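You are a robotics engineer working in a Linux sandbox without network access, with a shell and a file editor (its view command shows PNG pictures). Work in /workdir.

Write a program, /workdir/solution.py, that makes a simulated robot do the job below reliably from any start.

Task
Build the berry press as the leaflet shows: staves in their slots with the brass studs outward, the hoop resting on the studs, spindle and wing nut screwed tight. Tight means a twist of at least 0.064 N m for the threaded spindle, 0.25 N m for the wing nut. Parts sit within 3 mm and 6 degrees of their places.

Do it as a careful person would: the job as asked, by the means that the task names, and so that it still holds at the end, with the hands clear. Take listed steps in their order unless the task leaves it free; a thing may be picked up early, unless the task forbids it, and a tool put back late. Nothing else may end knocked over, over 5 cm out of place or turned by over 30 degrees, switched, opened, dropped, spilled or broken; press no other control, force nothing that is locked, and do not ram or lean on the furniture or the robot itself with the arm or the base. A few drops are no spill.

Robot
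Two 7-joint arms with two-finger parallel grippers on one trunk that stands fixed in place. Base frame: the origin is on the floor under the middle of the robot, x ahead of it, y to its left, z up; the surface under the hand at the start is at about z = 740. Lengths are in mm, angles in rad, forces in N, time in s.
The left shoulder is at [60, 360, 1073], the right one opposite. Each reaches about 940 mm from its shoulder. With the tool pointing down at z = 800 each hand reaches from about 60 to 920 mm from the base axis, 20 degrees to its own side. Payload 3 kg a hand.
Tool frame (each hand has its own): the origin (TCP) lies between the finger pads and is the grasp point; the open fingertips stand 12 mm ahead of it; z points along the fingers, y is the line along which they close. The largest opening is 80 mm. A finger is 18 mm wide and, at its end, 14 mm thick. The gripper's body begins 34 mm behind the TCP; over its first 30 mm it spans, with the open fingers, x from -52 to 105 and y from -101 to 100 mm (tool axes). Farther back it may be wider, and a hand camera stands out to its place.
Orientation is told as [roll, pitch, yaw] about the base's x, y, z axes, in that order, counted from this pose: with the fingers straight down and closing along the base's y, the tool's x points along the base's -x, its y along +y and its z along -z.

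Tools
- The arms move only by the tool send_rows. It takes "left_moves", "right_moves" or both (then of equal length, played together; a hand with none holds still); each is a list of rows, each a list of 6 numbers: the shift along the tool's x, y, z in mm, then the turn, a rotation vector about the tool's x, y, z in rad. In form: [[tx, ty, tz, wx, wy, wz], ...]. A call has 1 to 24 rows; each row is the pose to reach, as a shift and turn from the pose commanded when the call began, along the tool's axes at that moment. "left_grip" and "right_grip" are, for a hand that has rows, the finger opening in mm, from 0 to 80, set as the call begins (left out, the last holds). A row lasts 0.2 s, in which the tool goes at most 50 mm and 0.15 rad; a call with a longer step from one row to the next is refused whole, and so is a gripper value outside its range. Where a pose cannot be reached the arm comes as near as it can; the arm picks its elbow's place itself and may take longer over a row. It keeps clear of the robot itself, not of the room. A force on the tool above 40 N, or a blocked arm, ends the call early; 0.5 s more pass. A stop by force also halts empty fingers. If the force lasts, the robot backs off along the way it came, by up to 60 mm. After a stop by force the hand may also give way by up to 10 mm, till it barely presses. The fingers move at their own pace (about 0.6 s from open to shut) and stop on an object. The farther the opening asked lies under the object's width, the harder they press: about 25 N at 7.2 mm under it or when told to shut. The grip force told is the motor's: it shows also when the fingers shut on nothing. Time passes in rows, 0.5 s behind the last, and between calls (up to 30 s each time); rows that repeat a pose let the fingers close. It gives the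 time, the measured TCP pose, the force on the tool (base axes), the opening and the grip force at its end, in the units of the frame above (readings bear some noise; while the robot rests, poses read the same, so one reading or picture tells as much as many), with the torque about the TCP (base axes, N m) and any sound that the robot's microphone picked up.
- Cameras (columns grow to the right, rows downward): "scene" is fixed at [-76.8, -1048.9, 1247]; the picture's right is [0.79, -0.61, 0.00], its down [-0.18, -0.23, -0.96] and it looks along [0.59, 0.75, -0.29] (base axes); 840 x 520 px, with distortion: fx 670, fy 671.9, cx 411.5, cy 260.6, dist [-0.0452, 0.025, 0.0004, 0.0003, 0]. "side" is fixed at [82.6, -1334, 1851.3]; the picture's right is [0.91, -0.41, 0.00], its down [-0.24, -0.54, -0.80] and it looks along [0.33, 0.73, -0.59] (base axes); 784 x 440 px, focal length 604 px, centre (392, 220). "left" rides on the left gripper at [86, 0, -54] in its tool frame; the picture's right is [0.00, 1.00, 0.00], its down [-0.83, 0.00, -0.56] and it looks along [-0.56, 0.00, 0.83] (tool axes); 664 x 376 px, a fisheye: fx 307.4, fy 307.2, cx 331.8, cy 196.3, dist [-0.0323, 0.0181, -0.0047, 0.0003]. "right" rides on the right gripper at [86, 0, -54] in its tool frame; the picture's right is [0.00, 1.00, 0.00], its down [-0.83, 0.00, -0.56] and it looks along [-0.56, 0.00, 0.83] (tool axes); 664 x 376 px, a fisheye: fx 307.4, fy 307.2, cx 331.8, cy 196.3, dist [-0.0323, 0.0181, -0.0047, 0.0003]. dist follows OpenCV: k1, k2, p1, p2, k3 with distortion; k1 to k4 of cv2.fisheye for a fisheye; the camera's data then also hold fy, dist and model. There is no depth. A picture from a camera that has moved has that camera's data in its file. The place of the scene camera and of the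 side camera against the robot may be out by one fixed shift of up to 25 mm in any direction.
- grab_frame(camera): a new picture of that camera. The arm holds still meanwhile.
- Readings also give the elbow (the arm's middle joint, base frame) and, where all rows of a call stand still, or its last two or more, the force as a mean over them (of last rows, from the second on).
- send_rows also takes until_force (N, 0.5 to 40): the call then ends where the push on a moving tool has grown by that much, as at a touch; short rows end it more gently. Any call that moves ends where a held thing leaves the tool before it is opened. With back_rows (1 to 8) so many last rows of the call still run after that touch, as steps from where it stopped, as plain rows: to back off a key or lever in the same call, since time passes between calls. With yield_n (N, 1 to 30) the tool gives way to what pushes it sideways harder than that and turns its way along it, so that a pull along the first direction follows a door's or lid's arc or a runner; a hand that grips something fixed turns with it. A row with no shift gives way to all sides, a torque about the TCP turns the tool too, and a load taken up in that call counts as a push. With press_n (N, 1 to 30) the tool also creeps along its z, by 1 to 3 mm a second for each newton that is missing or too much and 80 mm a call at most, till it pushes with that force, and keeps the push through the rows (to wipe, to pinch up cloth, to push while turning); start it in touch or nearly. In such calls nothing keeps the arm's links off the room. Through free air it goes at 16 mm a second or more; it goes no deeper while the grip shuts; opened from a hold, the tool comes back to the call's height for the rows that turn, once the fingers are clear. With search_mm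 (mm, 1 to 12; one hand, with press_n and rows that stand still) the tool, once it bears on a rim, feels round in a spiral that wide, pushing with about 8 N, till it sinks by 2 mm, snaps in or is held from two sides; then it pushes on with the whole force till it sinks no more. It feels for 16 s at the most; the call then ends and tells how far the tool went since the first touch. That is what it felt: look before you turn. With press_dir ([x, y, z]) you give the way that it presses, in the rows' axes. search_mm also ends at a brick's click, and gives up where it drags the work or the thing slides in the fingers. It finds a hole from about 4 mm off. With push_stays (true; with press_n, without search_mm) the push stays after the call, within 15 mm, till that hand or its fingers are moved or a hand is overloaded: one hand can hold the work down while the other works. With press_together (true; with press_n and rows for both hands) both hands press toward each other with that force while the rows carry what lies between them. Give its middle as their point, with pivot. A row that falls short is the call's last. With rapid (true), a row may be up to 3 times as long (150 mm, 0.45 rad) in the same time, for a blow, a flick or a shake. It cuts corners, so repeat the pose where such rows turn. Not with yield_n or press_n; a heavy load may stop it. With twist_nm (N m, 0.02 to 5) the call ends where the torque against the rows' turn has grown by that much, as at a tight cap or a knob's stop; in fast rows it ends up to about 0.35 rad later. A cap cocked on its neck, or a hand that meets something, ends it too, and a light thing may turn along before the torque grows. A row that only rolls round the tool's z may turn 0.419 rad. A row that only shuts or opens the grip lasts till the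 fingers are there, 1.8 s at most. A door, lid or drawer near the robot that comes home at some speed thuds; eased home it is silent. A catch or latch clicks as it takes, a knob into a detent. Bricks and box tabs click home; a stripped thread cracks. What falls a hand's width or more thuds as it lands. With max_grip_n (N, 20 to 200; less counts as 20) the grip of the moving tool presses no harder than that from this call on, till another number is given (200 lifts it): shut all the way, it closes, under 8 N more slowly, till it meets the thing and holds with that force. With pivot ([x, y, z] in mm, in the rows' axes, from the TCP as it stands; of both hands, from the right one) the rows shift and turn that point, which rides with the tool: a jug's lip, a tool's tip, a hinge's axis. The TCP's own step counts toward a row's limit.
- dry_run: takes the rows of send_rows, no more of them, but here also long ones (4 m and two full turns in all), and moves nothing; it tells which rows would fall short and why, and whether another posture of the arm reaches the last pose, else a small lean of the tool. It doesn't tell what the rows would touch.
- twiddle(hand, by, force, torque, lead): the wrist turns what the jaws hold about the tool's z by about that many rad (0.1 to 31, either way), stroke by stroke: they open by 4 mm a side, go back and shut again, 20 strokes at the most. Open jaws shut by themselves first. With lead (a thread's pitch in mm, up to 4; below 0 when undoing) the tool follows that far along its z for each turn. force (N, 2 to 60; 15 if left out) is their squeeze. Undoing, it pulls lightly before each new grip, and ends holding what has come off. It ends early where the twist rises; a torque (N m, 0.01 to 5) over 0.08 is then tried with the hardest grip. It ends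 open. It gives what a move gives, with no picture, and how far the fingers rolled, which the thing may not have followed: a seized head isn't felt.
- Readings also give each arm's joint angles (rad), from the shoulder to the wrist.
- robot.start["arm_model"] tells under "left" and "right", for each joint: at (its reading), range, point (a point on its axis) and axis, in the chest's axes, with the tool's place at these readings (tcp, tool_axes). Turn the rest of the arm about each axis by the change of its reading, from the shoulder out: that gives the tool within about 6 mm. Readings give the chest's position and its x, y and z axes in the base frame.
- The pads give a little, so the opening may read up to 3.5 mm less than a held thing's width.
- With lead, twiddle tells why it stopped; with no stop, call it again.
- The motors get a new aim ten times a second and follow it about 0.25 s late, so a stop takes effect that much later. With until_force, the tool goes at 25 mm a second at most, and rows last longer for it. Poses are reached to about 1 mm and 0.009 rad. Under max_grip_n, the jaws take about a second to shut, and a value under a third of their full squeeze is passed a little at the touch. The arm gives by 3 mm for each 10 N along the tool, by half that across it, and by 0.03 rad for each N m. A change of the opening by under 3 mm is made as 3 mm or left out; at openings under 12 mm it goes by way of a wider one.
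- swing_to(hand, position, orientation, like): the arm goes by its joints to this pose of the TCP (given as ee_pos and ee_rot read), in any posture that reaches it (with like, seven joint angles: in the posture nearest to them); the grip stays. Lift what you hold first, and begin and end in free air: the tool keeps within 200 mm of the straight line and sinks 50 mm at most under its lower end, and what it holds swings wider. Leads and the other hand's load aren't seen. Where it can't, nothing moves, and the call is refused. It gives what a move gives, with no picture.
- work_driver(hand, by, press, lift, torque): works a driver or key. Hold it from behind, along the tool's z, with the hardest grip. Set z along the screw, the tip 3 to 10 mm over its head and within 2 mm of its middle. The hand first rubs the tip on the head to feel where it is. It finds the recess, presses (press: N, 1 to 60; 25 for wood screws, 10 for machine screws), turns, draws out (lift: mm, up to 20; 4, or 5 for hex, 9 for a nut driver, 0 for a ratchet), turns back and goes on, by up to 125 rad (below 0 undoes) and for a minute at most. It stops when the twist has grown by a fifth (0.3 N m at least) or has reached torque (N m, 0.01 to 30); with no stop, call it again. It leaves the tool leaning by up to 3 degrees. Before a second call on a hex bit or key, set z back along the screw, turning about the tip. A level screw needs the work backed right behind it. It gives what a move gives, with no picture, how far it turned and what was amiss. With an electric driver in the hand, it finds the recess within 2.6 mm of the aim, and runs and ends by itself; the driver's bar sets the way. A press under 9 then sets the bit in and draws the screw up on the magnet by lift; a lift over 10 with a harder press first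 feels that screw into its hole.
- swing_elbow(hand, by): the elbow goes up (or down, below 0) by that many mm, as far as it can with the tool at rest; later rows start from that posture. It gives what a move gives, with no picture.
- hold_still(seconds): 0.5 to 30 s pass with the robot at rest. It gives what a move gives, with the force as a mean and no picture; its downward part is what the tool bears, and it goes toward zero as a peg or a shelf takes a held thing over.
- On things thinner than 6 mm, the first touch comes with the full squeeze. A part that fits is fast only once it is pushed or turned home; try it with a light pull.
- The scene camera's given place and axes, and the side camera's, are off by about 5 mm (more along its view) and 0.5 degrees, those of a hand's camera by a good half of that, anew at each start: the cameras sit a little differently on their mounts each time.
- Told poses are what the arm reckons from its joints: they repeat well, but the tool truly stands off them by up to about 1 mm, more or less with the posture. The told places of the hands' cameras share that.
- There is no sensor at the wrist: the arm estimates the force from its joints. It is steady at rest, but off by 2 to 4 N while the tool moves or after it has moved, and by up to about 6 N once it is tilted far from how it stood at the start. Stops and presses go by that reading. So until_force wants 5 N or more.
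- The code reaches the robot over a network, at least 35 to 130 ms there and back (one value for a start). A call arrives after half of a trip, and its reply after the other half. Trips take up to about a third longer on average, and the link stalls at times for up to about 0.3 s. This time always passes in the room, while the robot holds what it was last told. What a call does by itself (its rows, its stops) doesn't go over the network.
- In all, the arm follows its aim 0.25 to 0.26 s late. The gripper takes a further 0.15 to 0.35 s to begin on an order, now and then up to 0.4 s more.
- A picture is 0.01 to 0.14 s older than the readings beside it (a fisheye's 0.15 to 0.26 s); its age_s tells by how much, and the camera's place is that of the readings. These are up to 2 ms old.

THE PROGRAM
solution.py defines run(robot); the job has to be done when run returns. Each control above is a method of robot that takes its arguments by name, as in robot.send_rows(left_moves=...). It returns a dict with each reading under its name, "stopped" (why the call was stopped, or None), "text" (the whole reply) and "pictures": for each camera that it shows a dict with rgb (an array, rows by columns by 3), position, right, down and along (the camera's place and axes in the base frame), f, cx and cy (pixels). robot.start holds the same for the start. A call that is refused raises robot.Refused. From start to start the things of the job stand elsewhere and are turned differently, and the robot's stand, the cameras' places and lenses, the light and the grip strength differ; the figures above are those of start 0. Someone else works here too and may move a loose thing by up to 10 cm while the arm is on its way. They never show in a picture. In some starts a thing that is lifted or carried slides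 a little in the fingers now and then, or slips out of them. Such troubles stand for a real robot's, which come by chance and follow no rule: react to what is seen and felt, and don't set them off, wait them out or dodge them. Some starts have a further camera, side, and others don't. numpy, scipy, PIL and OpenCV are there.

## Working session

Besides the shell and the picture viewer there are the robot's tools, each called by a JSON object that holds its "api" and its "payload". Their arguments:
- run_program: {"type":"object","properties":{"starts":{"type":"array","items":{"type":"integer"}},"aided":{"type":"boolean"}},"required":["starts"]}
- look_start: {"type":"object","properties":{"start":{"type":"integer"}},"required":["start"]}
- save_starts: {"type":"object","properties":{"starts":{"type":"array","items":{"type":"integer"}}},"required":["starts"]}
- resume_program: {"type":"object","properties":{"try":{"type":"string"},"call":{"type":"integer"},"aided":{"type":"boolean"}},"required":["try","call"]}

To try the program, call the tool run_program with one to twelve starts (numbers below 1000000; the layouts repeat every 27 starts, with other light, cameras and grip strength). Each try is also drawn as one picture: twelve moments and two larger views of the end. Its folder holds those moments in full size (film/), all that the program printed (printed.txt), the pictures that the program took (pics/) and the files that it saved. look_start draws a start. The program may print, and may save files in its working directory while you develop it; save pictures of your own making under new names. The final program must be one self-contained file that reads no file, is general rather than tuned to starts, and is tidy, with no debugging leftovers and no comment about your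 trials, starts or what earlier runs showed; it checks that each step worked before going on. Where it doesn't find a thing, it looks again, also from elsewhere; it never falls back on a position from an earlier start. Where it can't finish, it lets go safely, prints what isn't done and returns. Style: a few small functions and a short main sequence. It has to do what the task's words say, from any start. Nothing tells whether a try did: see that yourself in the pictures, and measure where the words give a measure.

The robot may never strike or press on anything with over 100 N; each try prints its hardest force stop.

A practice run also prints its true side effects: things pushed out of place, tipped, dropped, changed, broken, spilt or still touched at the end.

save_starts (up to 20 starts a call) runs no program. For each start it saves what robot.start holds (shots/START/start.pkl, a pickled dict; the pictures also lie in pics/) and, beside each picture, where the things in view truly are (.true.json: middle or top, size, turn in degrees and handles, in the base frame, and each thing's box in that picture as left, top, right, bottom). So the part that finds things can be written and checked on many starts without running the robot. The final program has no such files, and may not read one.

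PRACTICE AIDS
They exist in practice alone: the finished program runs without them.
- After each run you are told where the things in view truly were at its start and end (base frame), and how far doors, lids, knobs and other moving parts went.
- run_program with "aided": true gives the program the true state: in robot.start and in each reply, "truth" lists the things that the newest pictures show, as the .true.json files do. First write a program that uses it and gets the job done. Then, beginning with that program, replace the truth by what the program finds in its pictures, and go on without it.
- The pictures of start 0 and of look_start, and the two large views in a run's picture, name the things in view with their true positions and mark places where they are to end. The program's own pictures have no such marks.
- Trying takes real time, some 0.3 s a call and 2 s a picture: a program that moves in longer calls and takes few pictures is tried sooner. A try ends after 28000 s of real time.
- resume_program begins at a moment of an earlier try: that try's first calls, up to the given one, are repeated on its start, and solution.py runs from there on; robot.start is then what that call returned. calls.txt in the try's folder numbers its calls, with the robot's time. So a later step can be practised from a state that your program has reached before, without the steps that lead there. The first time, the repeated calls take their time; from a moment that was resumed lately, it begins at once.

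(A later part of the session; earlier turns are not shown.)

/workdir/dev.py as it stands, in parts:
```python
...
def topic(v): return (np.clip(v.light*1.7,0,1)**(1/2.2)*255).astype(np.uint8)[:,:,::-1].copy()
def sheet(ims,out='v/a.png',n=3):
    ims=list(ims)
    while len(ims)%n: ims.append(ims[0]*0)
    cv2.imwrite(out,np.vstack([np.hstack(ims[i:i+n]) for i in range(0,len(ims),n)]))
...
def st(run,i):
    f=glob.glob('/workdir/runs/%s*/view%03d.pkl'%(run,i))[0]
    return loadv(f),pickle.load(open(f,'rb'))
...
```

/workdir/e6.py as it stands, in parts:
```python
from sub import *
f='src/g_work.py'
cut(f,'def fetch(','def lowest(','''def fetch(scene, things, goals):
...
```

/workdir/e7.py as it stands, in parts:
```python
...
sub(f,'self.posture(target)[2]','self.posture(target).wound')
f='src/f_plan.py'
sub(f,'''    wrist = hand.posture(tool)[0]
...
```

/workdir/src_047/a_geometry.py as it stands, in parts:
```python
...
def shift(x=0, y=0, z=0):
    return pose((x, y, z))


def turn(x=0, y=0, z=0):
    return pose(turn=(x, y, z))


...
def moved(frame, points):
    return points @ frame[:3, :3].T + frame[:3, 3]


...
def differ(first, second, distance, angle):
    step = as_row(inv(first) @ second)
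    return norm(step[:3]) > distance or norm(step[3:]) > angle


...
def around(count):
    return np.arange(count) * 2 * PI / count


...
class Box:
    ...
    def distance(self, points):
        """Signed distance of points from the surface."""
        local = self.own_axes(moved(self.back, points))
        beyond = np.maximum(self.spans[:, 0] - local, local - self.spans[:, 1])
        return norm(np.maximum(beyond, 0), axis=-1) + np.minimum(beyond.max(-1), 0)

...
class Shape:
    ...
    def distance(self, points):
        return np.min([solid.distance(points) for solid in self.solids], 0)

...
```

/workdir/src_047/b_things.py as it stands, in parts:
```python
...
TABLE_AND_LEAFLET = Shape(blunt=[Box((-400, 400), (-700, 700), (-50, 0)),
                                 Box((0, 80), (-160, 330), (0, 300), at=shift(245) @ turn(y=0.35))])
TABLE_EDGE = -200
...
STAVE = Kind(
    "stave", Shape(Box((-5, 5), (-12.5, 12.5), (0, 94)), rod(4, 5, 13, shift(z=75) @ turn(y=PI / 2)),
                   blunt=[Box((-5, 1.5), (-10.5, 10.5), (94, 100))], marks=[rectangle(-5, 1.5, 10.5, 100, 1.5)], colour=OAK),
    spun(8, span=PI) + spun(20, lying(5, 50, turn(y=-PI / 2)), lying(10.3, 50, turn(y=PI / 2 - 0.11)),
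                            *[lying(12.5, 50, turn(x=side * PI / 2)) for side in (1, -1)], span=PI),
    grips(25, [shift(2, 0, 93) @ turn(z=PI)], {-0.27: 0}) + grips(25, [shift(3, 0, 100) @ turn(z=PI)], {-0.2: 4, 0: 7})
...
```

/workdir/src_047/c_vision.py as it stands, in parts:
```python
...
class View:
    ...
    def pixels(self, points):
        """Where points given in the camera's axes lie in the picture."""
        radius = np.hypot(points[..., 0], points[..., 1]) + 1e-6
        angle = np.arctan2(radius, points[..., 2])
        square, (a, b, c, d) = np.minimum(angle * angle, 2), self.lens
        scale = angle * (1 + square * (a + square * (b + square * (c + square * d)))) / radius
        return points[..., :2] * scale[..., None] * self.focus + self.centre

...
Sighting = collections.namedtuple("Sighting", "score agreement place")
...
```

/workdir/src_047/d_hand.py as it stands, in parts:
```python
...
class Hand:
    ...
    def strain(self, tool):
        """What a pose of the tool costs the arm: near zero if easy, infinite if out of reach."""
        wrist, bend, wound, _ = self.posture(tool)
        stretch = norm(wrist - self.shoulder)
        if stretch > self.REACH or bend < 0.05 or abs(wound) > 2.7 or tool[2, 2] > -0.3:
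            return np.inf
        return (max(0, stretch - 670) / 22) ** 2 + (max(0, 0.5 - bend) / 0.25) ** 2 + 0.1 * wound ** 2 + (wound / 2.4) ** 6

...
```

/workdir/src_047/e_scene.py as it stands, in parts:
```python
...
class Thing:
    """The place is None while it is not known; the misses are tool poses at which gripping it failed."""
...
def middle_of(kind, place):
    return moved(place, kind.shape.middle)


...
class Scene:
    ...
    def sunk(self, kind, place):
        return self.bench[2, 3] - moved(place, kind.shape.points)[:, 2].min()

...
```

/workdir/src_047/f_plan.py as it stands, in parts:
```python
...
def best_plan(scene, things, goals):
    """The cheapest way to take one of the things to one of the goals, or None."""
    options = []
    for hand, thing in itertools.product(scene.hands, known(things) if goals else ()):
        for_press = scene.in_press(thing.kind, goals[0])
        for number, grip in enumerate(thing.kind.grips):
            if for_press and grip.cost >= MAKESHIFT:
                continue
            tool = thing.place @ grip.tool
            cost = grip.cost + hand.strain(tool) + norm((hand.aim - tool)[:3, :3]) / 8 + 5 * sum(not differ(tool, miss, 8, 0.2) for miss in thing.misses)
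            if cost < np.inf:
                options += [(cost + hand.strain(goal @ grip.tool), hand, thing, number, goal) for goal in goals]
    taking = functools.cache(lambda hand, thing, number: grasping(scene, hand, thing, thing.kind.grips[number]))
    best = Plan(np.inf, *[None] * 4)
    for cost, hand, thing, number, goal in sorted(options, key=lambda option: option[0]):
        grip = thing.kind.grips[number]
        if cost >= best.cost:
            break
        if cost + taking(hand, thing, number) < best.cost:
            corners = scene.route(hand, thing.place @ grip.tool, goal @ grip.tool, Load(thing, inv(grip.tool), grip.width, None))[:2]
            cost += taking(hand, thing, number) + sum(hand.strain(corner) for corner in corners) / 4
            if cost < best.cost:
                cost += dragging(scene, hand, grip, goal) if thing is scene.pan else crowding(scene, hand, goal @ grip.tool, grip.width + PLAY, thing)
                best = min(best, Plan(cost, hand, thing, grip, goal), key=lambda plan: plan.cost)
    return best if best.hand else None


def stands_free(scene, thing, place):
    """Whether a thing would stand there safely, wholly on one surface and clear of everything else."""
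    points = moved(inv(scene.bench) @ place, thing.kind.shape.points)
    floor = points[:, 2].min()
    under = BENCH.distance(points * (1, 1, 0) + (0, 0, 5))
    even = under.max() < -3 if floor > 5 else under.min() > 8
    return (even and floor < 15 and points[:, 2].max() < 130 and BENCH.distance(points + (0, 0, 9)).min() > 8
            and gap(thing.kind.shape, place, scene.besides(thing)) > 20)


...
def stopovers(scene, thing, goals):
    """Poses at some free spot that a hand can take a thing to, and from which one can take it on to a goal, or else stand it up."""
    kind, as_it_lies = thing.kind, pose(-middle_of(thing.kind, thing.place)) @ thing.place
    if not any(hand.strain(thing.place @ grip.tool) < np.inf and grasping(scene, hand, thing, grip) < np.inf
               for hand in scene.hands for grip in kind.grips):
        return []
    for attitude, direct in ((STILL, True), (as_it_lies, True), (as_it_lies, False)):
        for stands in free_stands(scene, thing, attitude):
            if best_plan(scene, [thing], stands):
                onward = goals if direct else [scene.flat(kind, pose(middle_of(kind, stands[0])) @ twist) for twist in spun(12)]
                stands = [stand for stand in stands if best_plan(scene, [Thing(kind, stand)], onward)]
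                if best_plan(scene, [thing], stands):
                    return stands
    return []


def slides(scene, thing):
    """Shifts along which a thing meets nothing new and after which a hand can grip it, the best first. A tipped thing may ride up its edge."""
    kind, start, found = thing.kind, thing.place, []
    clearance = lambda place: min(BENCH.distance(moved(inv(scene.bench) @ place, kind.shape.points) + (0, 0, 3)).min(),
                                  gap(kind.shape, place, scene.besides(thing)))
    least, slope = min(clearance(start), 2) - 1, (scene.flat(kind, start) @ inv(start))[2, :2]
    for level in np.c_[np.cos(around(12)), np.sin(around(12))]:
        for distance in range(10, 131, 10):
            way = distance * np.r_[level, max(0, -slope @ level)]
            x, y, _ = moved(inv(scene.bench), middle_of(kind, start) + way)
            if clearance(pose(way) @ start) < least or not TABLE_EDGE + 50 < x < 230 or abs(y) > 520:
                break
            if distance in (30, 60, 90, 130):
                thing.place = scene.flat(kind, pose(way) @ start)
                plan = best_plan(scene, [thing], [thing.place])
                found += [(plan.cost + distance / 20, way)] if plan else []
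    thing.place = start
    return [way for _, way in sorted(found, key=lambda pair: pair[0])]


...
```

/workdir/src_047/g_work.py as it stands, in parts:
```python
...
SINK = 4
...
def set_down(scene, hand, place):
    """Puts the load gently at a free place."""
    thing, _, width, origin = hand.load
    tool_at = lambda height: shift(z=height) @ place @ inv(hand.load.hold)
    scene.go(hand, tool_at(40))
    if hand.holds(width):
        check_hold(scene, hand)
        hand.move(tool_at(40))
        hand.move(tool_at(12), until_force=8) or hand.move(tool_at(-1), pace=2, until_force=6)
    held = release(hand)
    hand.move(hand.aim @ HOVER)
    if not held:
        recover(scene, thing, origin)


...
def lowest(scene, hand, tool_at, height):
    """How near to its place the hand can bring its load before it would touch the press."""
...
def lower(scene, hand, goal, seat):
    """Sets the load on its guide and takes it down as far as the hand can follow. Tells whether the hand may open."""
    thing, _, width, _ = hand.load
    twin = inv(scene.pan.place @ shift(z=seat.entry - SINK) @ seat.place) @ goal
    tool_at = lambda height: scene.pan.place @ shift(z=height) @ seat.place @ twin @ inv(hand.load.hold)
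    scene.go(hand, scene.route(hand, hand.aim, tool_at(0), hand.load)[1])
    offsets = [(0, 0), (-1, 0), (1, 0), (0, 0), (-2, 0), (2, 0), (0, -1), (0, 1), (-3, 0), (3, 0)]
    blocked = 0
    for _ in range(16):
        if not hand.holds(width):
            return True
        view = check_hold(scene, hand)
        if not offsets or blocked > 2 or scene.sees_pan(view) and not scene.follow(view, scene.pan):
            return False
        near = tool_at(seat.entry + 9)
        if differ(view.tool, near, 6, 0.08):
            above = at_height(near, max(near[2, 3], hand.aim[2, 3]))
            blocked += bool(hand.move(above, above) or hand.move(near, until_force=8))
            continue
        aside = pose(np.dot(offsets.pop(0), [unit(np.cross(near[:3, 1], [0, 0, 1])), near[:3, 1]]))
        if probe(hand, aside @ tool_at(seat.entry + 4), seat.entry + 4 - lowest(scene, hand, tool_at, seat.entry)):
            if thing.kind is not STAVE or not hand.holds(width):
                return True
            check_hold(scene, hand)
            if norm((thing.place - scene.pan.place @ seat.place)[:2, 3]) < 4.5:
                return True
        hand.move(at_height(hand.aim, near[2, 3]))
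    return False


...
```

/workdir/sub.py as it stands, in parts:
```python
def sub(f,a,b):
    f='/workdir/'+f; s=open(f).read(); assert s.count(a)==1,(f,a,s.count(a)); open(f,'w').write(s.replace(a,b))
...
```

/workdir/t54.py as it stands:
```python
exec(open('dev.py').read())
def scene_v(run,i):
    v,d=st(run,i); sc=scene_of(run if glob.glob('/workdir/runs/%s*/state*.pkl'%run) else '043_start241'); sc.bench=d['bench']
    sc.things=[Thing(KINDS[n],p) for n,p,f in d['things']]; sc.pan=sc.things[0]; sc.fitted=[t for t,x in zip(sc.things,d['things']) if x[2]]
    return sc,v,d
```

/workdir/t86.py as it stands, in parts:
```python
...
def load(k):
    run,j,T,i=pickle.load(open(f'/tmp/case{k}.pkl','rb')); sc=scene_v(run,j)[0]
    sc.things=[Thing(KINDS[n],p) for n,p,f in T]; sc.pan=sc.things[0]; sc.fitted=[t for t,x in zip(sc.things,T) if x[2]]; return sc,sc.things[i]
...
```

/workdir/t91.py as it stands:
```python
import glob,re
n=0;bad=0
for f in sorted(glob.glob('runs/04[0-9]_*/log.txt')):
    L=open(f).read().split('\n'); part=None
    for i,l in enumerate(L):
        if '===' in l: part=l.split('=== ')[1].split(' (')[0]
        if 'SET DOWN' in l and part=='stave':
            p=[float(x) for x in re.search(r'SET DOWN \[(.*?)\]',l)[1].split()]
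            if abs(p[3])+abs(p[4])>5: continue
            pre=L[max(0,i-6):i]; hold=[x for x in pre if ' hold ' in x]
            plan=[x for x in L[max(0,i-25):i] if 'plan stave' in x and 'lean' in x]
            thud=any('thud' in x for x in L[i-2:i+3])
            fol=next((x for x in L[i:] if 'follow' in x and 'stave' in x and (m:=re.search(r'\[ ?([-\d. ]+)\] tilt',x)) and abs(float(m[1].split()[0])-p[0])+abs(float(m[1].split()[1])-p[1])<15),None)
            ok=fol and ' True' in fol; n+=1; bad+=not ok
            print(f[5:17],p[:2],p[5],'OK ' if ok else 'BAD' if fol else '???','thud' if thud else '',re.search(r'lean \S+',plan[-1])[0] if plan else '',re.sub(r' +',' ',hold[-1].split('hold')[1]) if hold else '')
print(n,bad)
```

```bash
cd /workdir; python3 t91.py | tail -60
```

```text
043_start241 [599.4, 336.5] 119.5 OK   lean 0.77>0.80  v100 0.58/0.51/0.67 d [ 0.7 0.1 -0.9] [0. 0.1 0. ]
044_start252 [602.7, -135.6] 90.4 ???    v88 0.68/0.63/0.70 d [-0.1 0.1 -0.4] [-0. -0.2 0. ]
044_start252 [720.5, 145.3] 0.4 OK     v106 0.63/0.46/0.64 d [-1.5 -0.3 -0.8] [ 0.3 -1.4 -0. ]
044_start252 [683.3, -215.0] 120.4 ???    v122 0.52/0.48/0.69 d [-1.3 -0.2 -4.5] [ 0.2 -0.4 -0.1]
044_start252 [720.5, 145.3] 0.4 OK     v138 0.64/0.53/0.64 d [ 0.2 -0.2 -0.1] [ 0.2 0.2 -0. ]
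044_start252 [682.7, -135.0] -29.6 ???    v161 0.69/0.55/0.69 d [0.3 0. 0.1] [ 0.1 0.2 -0.1]
044_start255 [719.7, 130.2] -180.0 OK   lean 0.27>0.27  v37 0.65/0.50/0.65 d [-1.5 -0.6 0.6] [ 0.5 -1.2 -0.1]
044_start260 [634.3, 404.3] -91.8 OK   lean 0.65>0.80  v96 0.68/0.57/0.74 d [ 0.3 0.6 -1. ] [-0.2 0. 0.2]
045_start217 [706.2, -269.1] -90.5 OK   lean 0.57>1.00  v88 0.57/0.44/0.56 d [ 0.3 0.5 -0.7] [-0.2 0.6 0.2]
045_start218 [637.8, 435.3] -88.8 BAD  lean 0.48>1.20  v88 0.59/0.55/0.62 d [-0.2 0.5 0.6] [ 0. -0.3 0.2]
045_start218 [719.5, 357.0] 91.2 OK   lean 0.64>1.20  v114 0.66/0.65/0.59 d [ 1. 1.2 -0.8] [-0.3 1.1 0.5]
045_start218 [719.5, 357.0] -88.8 OK   lean 0.22>1.24  v126 0.33/0.36/0.76 d [-6.5 0.1 -1. ] [ 0. -4.7 0.1]
045_start218 [719.5, 357.0] -88.8 OK   lean 0.46>1.00  v134 0.64/0.54/0.77 d [ 0.4 0.8 -1.2] [-0.2 0.7 0.4]
045_start250 [609.8, -209.8] -0.7 OK   lean 0.00>0.00  v90 0.78/0.78/0.77 d [-0.2 -0.1 0.4] [ 0.1 0. -0. ]
045_start250 [609.8, -209.8] -0.7 OK   lean 0.00>0.00  v104 0.58/0.62/0.62 d [-0.1 0.2 0.1] [-0.1 0. -0. ]
045_start250 [609.8, -209.8] -0.7 OK   lean 0.20>0.20  v111 0.68/0.65/0.69 d [-0.4 0. 0.2] [-0. -0.2 -0. ]
045_start250 [609.8, -209.8] -0.7 OK   lean 0.20>0.20  v118 0.66/0.44/0.48 d [0.2 0.1 0.1] [-0.1 0.2 0. ]
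045_start250 [609.8, -209.8] -0.7 OK   lean 0.20>0.20  v125 0.71/0.54/0.71 d [0.5 0. 0. ] [-0. 0.4 -0. ]
045_start250 [609.8, -209.8] -0.7 ???  lean 0.20>0.20  v132 0.65/0.49/0.67 d [0.4 0.1 0.1] [-0.1 0.4 0. ]
045_start251 [648.5, -343.4] -3.2 OK   lean 0.20>0.20  v82 0.72/0.54/0.72 d [0.9 0. 0.2] [-0. 0.8 -0.1]
045_start251 [606.3, -381.1] -3.2 ???  lean 0.20>0.20  v89 0.73/0.56/0.72 d [ 0.8 0.1 -0.2] [-0.1 0.6 0. ]
045_start251 [648.5, -343.4] -3.2 OK   lean 0.19>0.20  v96 0.76/0.54/0.76 d [ 0.4 -0.1 0.2] [ 0.1 0.5 -0. ]
045_start251 [648.5, -343.4] -3.2 OK   lean 0.20>0.20  v103 0.74/0.56/0.74 d [ 0.5 -0.1 0.1] [ 0.1 0.3 -0.1]
045_start251 [648.5, -343.4] -3.2 OK   lean 0.20>0.20  v110 0.76/0.57/0.75 d [ 0. -0. 0.2] [ 0. 0.1 -0. ]
045_start251 [648.5, -343.4] -3.2 OK   lean 0.20>0.20  v117 0.76/0.54/0.76 d [ 0.9 -0.1 0.2] [ 0. 0.8 -0.1]
045_start251 [648.5, -343.4] -3.2 ???  lean 0.20>0.20  v124 0.72/0.53/0.72 d [ 1. -0.1 0.2] [ 0. 0.8 -0. ]
045_start252 [683.6, -215.4] -179.6 OK   lean 0.62>0.70  v47 0.57/0.69/0.73 d [-2.5 -0.1 4.1] [-0.2 0.7 0.1]
045_start252 [683.6, -215.4] 0.4 OK   lean 0.76>0.80  v66 0.57/0.75/0.59 d [ 1.9 0.8 -0.2] [-0.2 0.1 0.3]
045_start252 [721.0, 144.9] -179.6 OK   lean 0.76>1.00  v116 0.59/0.47/0.53 d [ 0.3 1.7 -1. ] [-0.5 0.5 0.9]
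045_start252 [603.0, -136.0] -119.6 OK   lean 0.74>0.80  v151 0.62/0.53/0.58 d [-0.4 0.7 1.3] [-0.2 -0.3 0.2]
045_start252 [720.2, 264.9] 120.4 OK   lean 1.10>0.45  v164 0.55/0.45/0.64 d [ 0.6 0.2 -0.8] [-0. -0.4 -0. ]
045_start253 [693.2, 408.0] 86.8 OK   lean 0.37>1.20  v89 0.67/0.58/0.57 d [ 0.7 -0.3 -1.9] [ 0.1 1. -0.2]
045_start254 [717.9, -256.9] -121.0 OK   lean 1.04>0.45  v87 0.54/0.56/0.61 d [ 1. 0.5 -1.4] [-0.2 0.4 0.1]
045_start254 [717.9, -256.9] -61.0 BAD  lean 0.57>1.00  v126 0.42/0.40/0.45 d [-0. -0.9 -0.2] [ 0.4 -0.1 -0.5]
045_start254 [717.9, -256.9] 149.0 OK   lean 0.87>0.70  v132 0.65/0.60/0.67 d [ 0.7 -1.4 -0.8] [ 0.8 0.5 -0.7]
045_start254 [724.3, 103.0] 149.0 OK   lean 0.55>1.00  v139 0.66/0.60/0.65 d [ 0.4 0.9 -0.9] [-0.2 0.4 0.3]
045_start254 [600.1, -134.8] -121.0 BAD  lean 0.37>1.20  v152 0.19/0.24/0.51 d [-33.5 0.4 40.9] [ -0. -34. 0.1]
045_start255 [719.7, 130.1] -180.0 OK   lean 0.27>0.27  v38 0.65/0.62/0.66 d [-0.9 0.7 0.4] [-0.3 -1. 0.1]
045_start255 [639.8, -189.9] 120.0 OK   lean 0.47>1.00  v92 0.72/0.61/0.72 d [ 0. 0.4 -0.6] [-0.1 0.1 0.2]
045_start257 [677.3, -337.9] -150.2 ???  lean 0.37>1.20 
045_start257 [719.2, 141.9] 89.8 OK   lean 0.57>1.00  v100 0.61/0.49/0.62 d [ 0.3 -0.2 -0.7] [ 0. 0.7 -0.1]
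045_start257 [677.1, -377.9] -120.2 OK   lean 0.73>0.80  v107 0.64/0.44/0.66 d [ 0.1 -0.1 -3. ] [ 0.1 -0.2 -0.2]
045_start257 [637.8, -217.7] -120.2 OK   lean 0.45>0.45  v120 0.57/0.42/0.51 d [-0.2 -1.8 -0.1] [ 1. -0.2 -0.5]
045_start257 [637.8, -217.7] -0.2 OK   lean 0.20>0.20  v126 0.73/0.55/0.73 d [-0.7 -0. -0.6] [ 0. -0.7 -0. ]
045_start257 [637.8, -217.7] -0.2 OK   lean 0.21>0.20  v133 0.74/0.63/0.74 d [-1.6 -0.1 0.2] [ 0.1 -1.2 0. ]
045_start257 [637.8, -217.7] -0.2 OK   lean 0.21>0.20  v140 0.73/0.53/0.72 d [-1.2 -0.1 0.1] [ 0.1 -1.1 -0. ]
045_start257 [637.8, -217.7] -0.2 OK   lean 0.20>0.20  v147 0.74/0.54/0.73 d [-1.4 -0.1 0.2] [ 0. -1. -0.]
045_start257 [637.8, -217.7] -0.2 OK   lean 0.20>0.20  v154 0.72/0.62/0.72 d [-0.9 -0.1 0.2] [ 0.1 -0.7 0. ]
045_start257 [637.8, -217.7] -0.2 ???  lean 0.20>0.20  v161 0.72/0.53/0.72 d [-2.1 -0.1 0.2] [ 0. -1.7 -0. ]
045_start261 [627.0, -152.5] 88.5 OK   lean 0.40>1.20  v56 0.69/0.62/0.60 d [ 0.3 0.3 -1.2] [-0. -0.4 0. ]
045_start261 [627.0, -152.5] 88.5 OK     v88 0.67/0.68/0.67 d [ 1. -0.3 -0.1] [ 0.2 0.5 -0.1]
045_start261 [627.0, -152.5] 88.5 OK     v105 0.66/0.66/0.65 d [ 0.9 -0.1 -0.2] [ 0. 0.5 -0. ]
045_start261 [627.0, -152.5] 88.5 OK     v121 0.65/0.57/0.64 d [ 1.7 -0.1 -0.2] [ 0.1 1.1 -0.1]
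045_start261 [627.0, -152.5] 88.5 OK     v137 0.63/0.50/0.68 d [ 2.4 -0.3 -1.5] [ 0.2 1.9 -0.1]
045_start261 [627.0, -152.5] 88.5 ???    v153 0.70/0.70/0.70 d [ 1.2 -0.2 -0.2] [ 0.1 0.5 -0. ]
047_start262 [712.3, 357.1] -149.0 OK   lean 0.31>0.00  v90 0.65/0.62/0.66 d [-0.2 0.4 -0.4] [-0.2 0.1 0.2]
047_start271 [710.6, 130.1] 179.4 OK   lean 0.27>0.27  v75 0.67/0.67/0.52 d [-1.2 0.8 0.6] [-0.3 -1.2 0.1]
047_start275 [712.1, 214.0] -88.8 OK   lean 0.38>0.80  v86 0.67/0.55/0.70 d [ 0.8 -0.2 -0.8] [ 0.1 0.3 -0.1]
047_start275 [601.9, -268.3] 1.2 BAD thud lean 0.40>0.80  v97 0.52/0.57/0.74 d [-4.2 -0. 4.1] [ 0.3 -5.7 -0.1]
69 15
```

```bash
cd /workdir; cat t90.py; grep -n -E "CONFIRM|SET DOWN|hold|follow.*stave" runs/047_start262/log.txt | sed -n '/CONFIRM v69/,/CONFIRM v92/p' | cut -c1-170 | head -40
```

```text
from dev import *
run=sys.argv[1]; ims=[]
for i in map(int,sys.argv[2:]):
    v,d=st(run,i); im=topic(v)[::-1,::-1].copy(); cv2.putText(im,str(i),(4,16),0,.5,(0,255,255),1); ims.append(im)
sheet(ims,n=2)
136:[370 708s]   CONFIRM v69 stave True 0.51 0.77 [604. 404. 801.] axis [0.01 0.   1.  ] from [604. 404. 801.]
137:[374 715s]   follow v72 stave True 0.73 [610.9 300.  750.2] tilt 0 d [ 1.3  0.4  0.1  0.   0.  -1.2]
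138:[374 715s]   follow v72 stave True 0.70 [609.6 352.2 750.6] tilt 0 d [ 1.7  0.1  0.5  0.   0.  -0.6]
139:[374 715s]   follow v72 stave True 0.80 [607.4 404.1 750.8] tilt 1 d [ 0.1 -0.1  0.2 -0.  -0.  -1.2]
141:[378 719s]   follow v73 stave True 0.73 [606.9 404.3 750.9] tilt 1 d [ 0.6 -0.2  0.1  0.   0.   1.1]
143:[386 734s]   hold v74 0.63/0.54/0.68 d [ 0.2 -0.2  0.1] [ 0.3  0.5 -0.1]
144:[390 744s]   hold v75 0.70/0.59/0.74 d [-1.   0.1  0.2] [-0.  -0.5  0. ]
148:[396 751s]   hold v76 0.68/0.57/0.74 d [-1.1 -0.   0.2] [ 0.  -0.5 -0. ]
151:[405 762s]   hold v77 0.74/0.61/0.74 d [-0.1  0.2 -0. ] [-0.1 -0.1  0.1]
156:[414 778s]   follow v79 stave True 0.69 [608.8 352.4 751.1] tilt 0 d [ 0.8 -0.1  0.5  0.   0.   1.4]
161:[431 795s]   CONFIRM v80 stave True 0.49 0.75 [605. 339. 802.] axis [ 0.   -0.31  0.95] from [605. 352. 801.]
162:[435 802s]   follow v83 stave True 0.71 [611.9 247.9 750.1] tilt 0 d [ 1.3  0.5  0.   0.   0.  -1.3]
163:[435 802s]   follow v83 stave True 0.67 [610.6 300.8 750.4] tilt 0 d [ 0.3 -0.8  0.2  0.   0.  -0.2]
164:[435 802s]   follow v83 stave True 0.77 [609.5 354.1 753.6] tilt 18 d [-1.   0.5 -0.6  0.1  0.2  0. ]
166:[439 806s]   follow v84 stave True 0.73 [610.5 248.3 751. ] tilt 0 d [ 1.4 -0.4  0.9  0.   0.   1.7]
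168:[447 820s]   hold v85 0.80/0.57/0.80 d [-0.8  0.3  0.3] [-0.  -0.4  0. ]
169:[451 829s]   hold v86 0.72/0.53/0.73 d [-0.5 -0.1 -0. ] [ 0.  -0.5 -0. ]
172:[455 833s]   hold v87 0.77/0.57/0.78 d [0.6 0.1 0. ] [-0.1  0.5  0. ]
179:[463 847s]   follow v89 stave True 0.83 [608.7 353.8 753.8] tilt 17 d [ 0.8  0.2  0.3  0.6 -0.6  1.6]
181:[470 856s]   hold v90 0.65/0.62/0.66 d [-0.2  0.4 -0.4] [-0.2  0.1  0.2]
182:[475 864s]   SET DOWN [ 712.3  357.1  750.1   -0.    -0.  -149. ]
184:[479 868s]   follow v91 stave True 0.70 [609.8 300.9 750.9] tilt 0 d [ 0.7 -0.1  0.5  0.   0.   1.5]
190:[496 886s]   CONFIRM v92 stave False 0.51 0.45 [548. 374. 764.] axis [ 0.14  0.81 -0.57] from [606. 301. 801.]
```

```bash
cd /workdir; grep -n -E "CONFIRM|SET DOWN|hold|follow.*stave" runs/047_start275/log.txt | sed -n '/SET DOWN \[ *712/,$p' | cut -c1-170 | head -24; python3 - <<'E'
from dev import *
ims=[]
for run,i in (('047_start275',97),('047_start275',86),('047_start262',90)):
    v,d=st(run,i+1); v0,_=st(run,i)
    P=[p for n,p,f in d['things'] if n=='stave' and p is not None]
    im=topic(v0)[::-1,::-1].copy(); ims.append(cv2.resize(im[60:376,170:500],None,fx=2,fy=2,interpolation=cv2.INTER_CUBIC))
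sheet(ims)
E
```

```text
193:[475 911s]   SET DOWN [712.1 214.  747.7   0.    0.  -88.8]
195:[480 920s]   follow v87 stave True 0.68 [711.  213.8 750.6] tilt 0 d [ 0.3 -0.4  0.2  0.   0.  -0.2]
197:[487 932s]   hold v88 0.72/0.53/0.72 d [ 0.2  0.1 -0.1] [-0.  -0.2  0. ]
198:[491 943s]   hold v89 0.75/0.59/0.69 d [-0.7 -0.1 -0.1] [ 0.  -0.6  0.1]
201:[498 951s]   hold v90 0.69/0.57/0.68 d [0.5 0.  0.2] [ 0.   0.4 -0. ]
206:[520 988s]   CONFIRM v93 stave True 0.31 0.57 [587. -58. 837.] axis [ 0.35 -0.18  0.92] from [576. -48. 843.]
210:[524 1023s]   follow v96 stave True 0.66 [574.2 -47.6 789.5] tilt 24 d [ 0.5 -3.1 -0.3 -0.7 -1.5  2.7]
212:[532 1039s]   hold v97 0.52/0.57/0.74 d [-4.2 -0.   4.1] [ 0.3 -5.7 -0.1]
215:[537 1046s]   SET DOWN [ 601.9 -268.3  747.7    0.     0.     1.2]
218:[541 1050s]   follow v98 stave False 0.37 [ 603.3 -268.7  750.5] tilt 0 d [ 0.  0.  0. -0. -0. -0.]
219:[554 1066s]   CONFIRM v99 stave False 0.40 0.46 [ 554. -185.  740.] axis [ 0.13  0.82 -0.56] from [ 607. -269.  800.]
222:[570 1123s]   CONFIRM v103 stave False 0.36 0.46 [ 528. -206.  752.] axis [ 0.25  0.79 -0.56] from [ 548. -284.  759.]
225:[586 1179s]   CONFIRM v107 stave False 0.49 0.44 [ 901. -308.  819.] axis [ 0.64  0.4  -0.66] from [ 954. -355.  788.]
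227:[603 1242s]   CONFIRM v111 stave False 0.36 0.45 [531. 199. 747.] axis [ 0.3  -0.7  -0.65] from [550. 217. 753.]
230:[619 1299s]   CONFIRM v115 stave False 0.31 0.38 [783. 327. 741.] axis [-1.    0.01 -0.09] from [727. 321. 745.]
233:[636 1359s]   CONFIRM v119 stave False 0.39 0.40 [ 515. -543.  773.] axis [ 0.33 -0.58 -0.75] from [ 547. -518.  749.]
235:[652 1415s]   CONFIRM v123 stave False 0.29 0.33 [1004. -585.  745.] axis [0.99 0.01 0.11] from [ 972. -583.  749.]
238:[670 1485s]   CONFIRM v127 stave False 0.39 0.44 [551. 149. 747.] axis [ 0.13  0.94 -0.31] from [546.  60. 750.]
240:[691 1564s]   CONFIRM v132 stave False 0.39 0.44 [541. 482. 746.] axis [ 0.17  0.9  -0.4 ] from [552. 389. 749.]
243:[709 1630s]   CONFIRM v136 stave False 0.53 0.50 [538. 231. 770.] axis [ 0.37  0.65 -0.66] from [520. 171. 751.]
```

View /workdir/v/a.png

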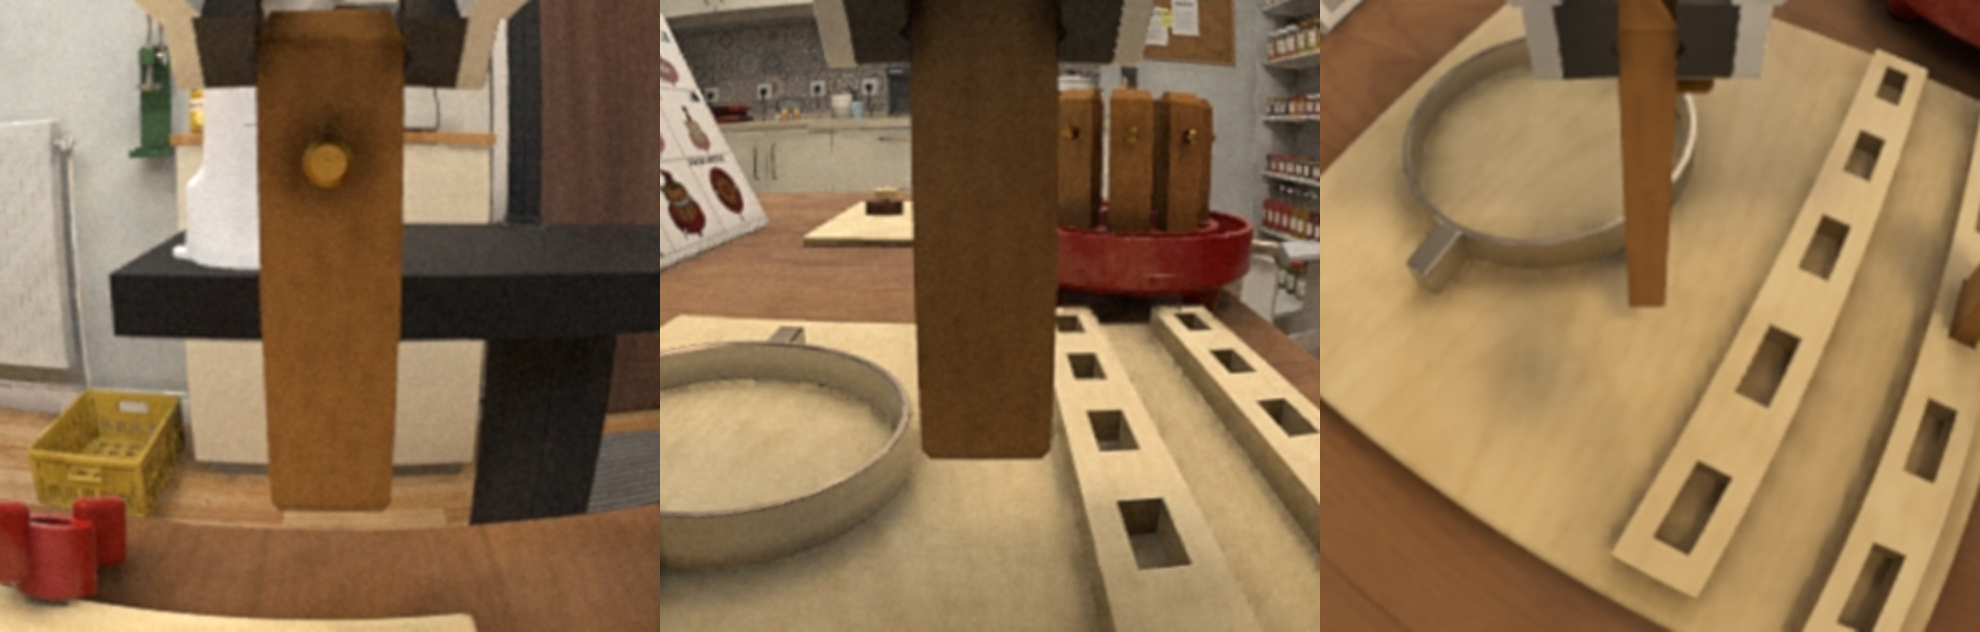

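```bash
cd /workdir; python3 - <<'E'
from dev import *
ims=[]
for run,i in (('047_start262',113),('047_start262',114),('047_start262',115),('045_start253',54),('045_start253',55),('045_start253',56)):
    v,d=st(run,i); c=np.array([638,234,759.]) if '262' in run else np.array([692,85,754.])
    u=v.pixels(moved(inv(v.camera),c)); im=topic(v); M=np.array([[-3.6,0,250+3.6*u[0]],[0,-3.6,250+3.6*u[1]]])
    ims.append(cv2.warpAffine(im,M,(500,500),flags=cv2.INTER_CUBIC))
sheet(ims)
E
ls -t t9*.py | head -3; grep -l -i "foot\|topple" t*.py
```

```text
t95.py
t94.py
t93.py
```

View /workdir/v/a.png

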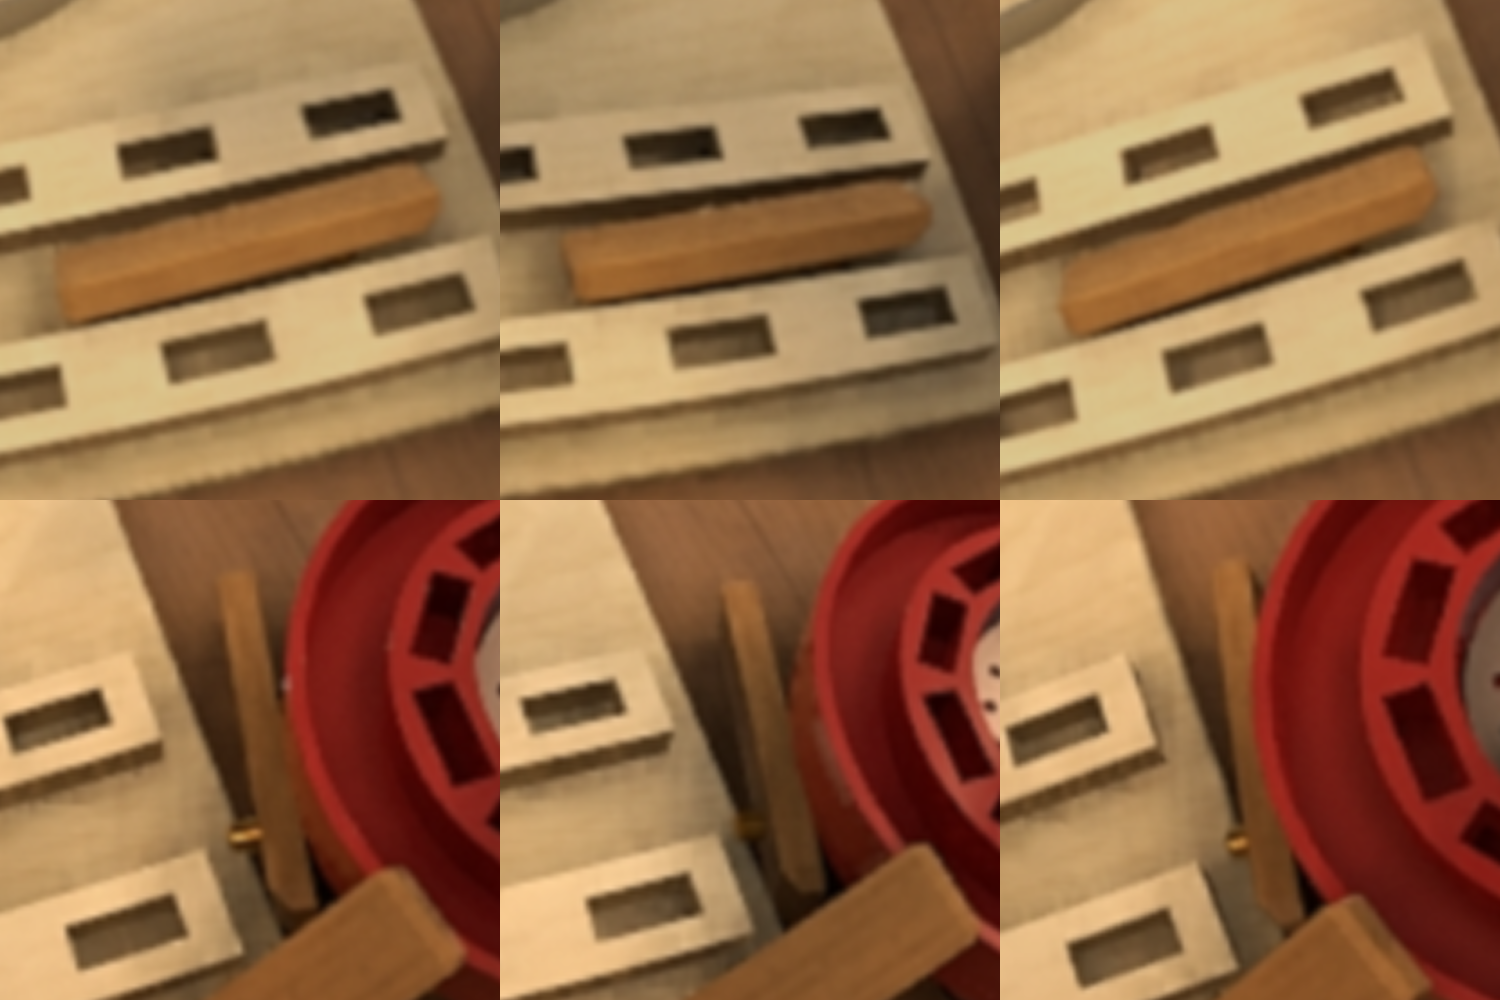

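```bash
cd /workdir; python3 - <<'E'
from sub import *
sub('src/g_work.py','''lowest(scene, hand, tool_at, seat.entry)):''','''lowest(scene, hand, tool_at, max(0, seat.entry - SINK))):''')
sub('src/g_work.py','''    """Puts the load gently at a free place."""
    thing, _, width, origin = hand.load
    tool_at = lambda height: shift(z=height) @ place @ inv(hand.load.hold)
''','''    """Puts the load gently at a free place. A stave is let go leaning a little to its stud, or it would rock and fall that way."""
    thing, _, width, origin = hand.load
    tool_at = lambda height: shift(z=height) @ place @ turn(y=0.018 * (thing.kind is STAVE)) @ inv(hand.load.hold)
''')
sub('src/f_plan.py','''    """Whether a thing would stand there safely, wholly on one surface and clear of everything else."""
    points = moved(inv(scene.bench) @ place, thing.kind.shape.points)
''','''    """Whether a thing would stand there safely: wholly on one surface, clear of everything else, and unable to topple off the table."""
    points = moved(inv(scene.bench) @ place, thing.kind.shape.points)
    if thing.kind is STAVE and min((inv(scene.bench) @ place @ shift(x))[0, 3] for x in (-125, 125)) < TABLE_EDGE:
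        return False
''')
sub('src/f_plan.py','''                stands = [stand for stand in stands if best_plan(scene, [Thing(kind, stand)], onward)]
                if best_plan(scene, [thing], stands):
                    return stands
''','''                costs = [price(scene, Thing(kind, stand), onward) + price(scene, thing, [stand]) for stand in stands]
                if min(costs) < np.inf:
                    return [stand for stand, cost in zip(stands, costs) if cost < min(costs) + 3]
''')
sub('src/f_plan.py','''def stands_free(''','''def price(scene, thing, goals):
    plan = best_plan(scene, [thing], goals)
    return plan.cost if plan else np.inf


def stands_free(''')
sub('src/f_plan.py','''    """Shifts along which a thing meets nothing new and after which a hand can grip it, the best first. A tipped thing may ride up its edge."""''',
'''    """Shifts along which a thing meets nothing new; first those after which a hand can grip it. A tipped thing may ride up its edge."""''')
sub('src/f_plan.py','''                plan = best_plan(scene, [thing], [thing.place])
                found += [(plan.cost + distance / 20, way)] if plan else []
''','''                hemmed_in = 200 - norm((thing.place - scene.pan.place)[:2, 3]) / 5
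                found.append((min(price(scene, thing, [thing.place]), hemmed_in) + distance / 20, way))
''')
sub('src/f_plan.py','''            cost = grip.cost + hand.strain(tool) + norm((hand.aim - tool)[:3, :3]) / 8 + 5 * sum(not differ(tool, miss, 8, 0.2) for miss in thing.misses)
''','''            missed = sum(not differ(tool, miss, 8, 0.2) for miss in thing.misses)
            cost = grip.cost + hand.strain(tool) + norm((hand.aim - tool)[:3, :3]) / 8 + 5 * missed
''')
E
cat /tmp/c0.txt /tmp/c1.txt
```

```text
36
36
```

```bash
cd /workdir; sleep 570; cat /tmp/c0.txt /tmp/c1.txt | wc -l
```

```text
10
```

```bash
cd /workdir; sleep 570; cat /tmp/c0.txt /tmp/c1.txt | wc -l
```

```text
18
```

```bash
cd /workdir; sleep 570; cat /tmp/c0.txt /tmp/c1.txt | wc -l
```

```text
28
```

```bash
cd /workdir; cat > t96.py <<'E'
from t54 import *
def overhang(sc,th,place):
    points=moved(place,STAVE.shape.points)
    near=[(TABLE_AND_LEAFLET,sc.bench),*sc.around(th)]
    d=np.min([s.distance(moved(inv(at),points)) for s,at in near],0)
    c=points[d<4][:,:2].astype(np.float32)
    if not len(c): return 99,d.min()
    return max(0,-cv2.pointPolygonTest(cv2.convexHull(c),tuple(map(float,middle_of(STAVE,place)[:2])),True)),d.min()
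if __name__=='__main__':
  for f in sorted(glob.glob('/tmp/cands/*.pkl')):
    run,i,ok,s,a,p,frm,C=pickle.load(open(f,'rb'))
    sc,v,d=scene_v(run,i); th=[t for t in sc.things if t.kind.name=='stave' and t.place is None][0]
    print(run,i,ok,s,a,p,'from',frm)
    out=[]
    for c in sorted(C,key=lambda c:-c[1][0]*c[1][1]):
        sn=Sighting(*(c[2] or c[1])); m=middle_of(STAVE,sn.place)
        if any(norm(m-o)<3 for o in out) or sn.agreement<0.5 or len(out)>2: continue
        out.append(m); o,dm=overhang(sc,th,sn.place)
        print('    st%d %.2f %.2f (raw %.2f) mid'%(c[0],sn.score,sn.agreement,c[3][1]),np.round(m),'ax',np.round(sn.place[:3,2],1),'bx %.0f sunk %.0f over %.0f pen %.0f n %d'%(moved(inv(sc.bench),m)[0],sc.sunk(STAVE,sn.place),o,dm,c[4]))
E
sleep 560; cat /tmp/c0.txt /tmp/c1.txt | wc -l
```

```text
36
```

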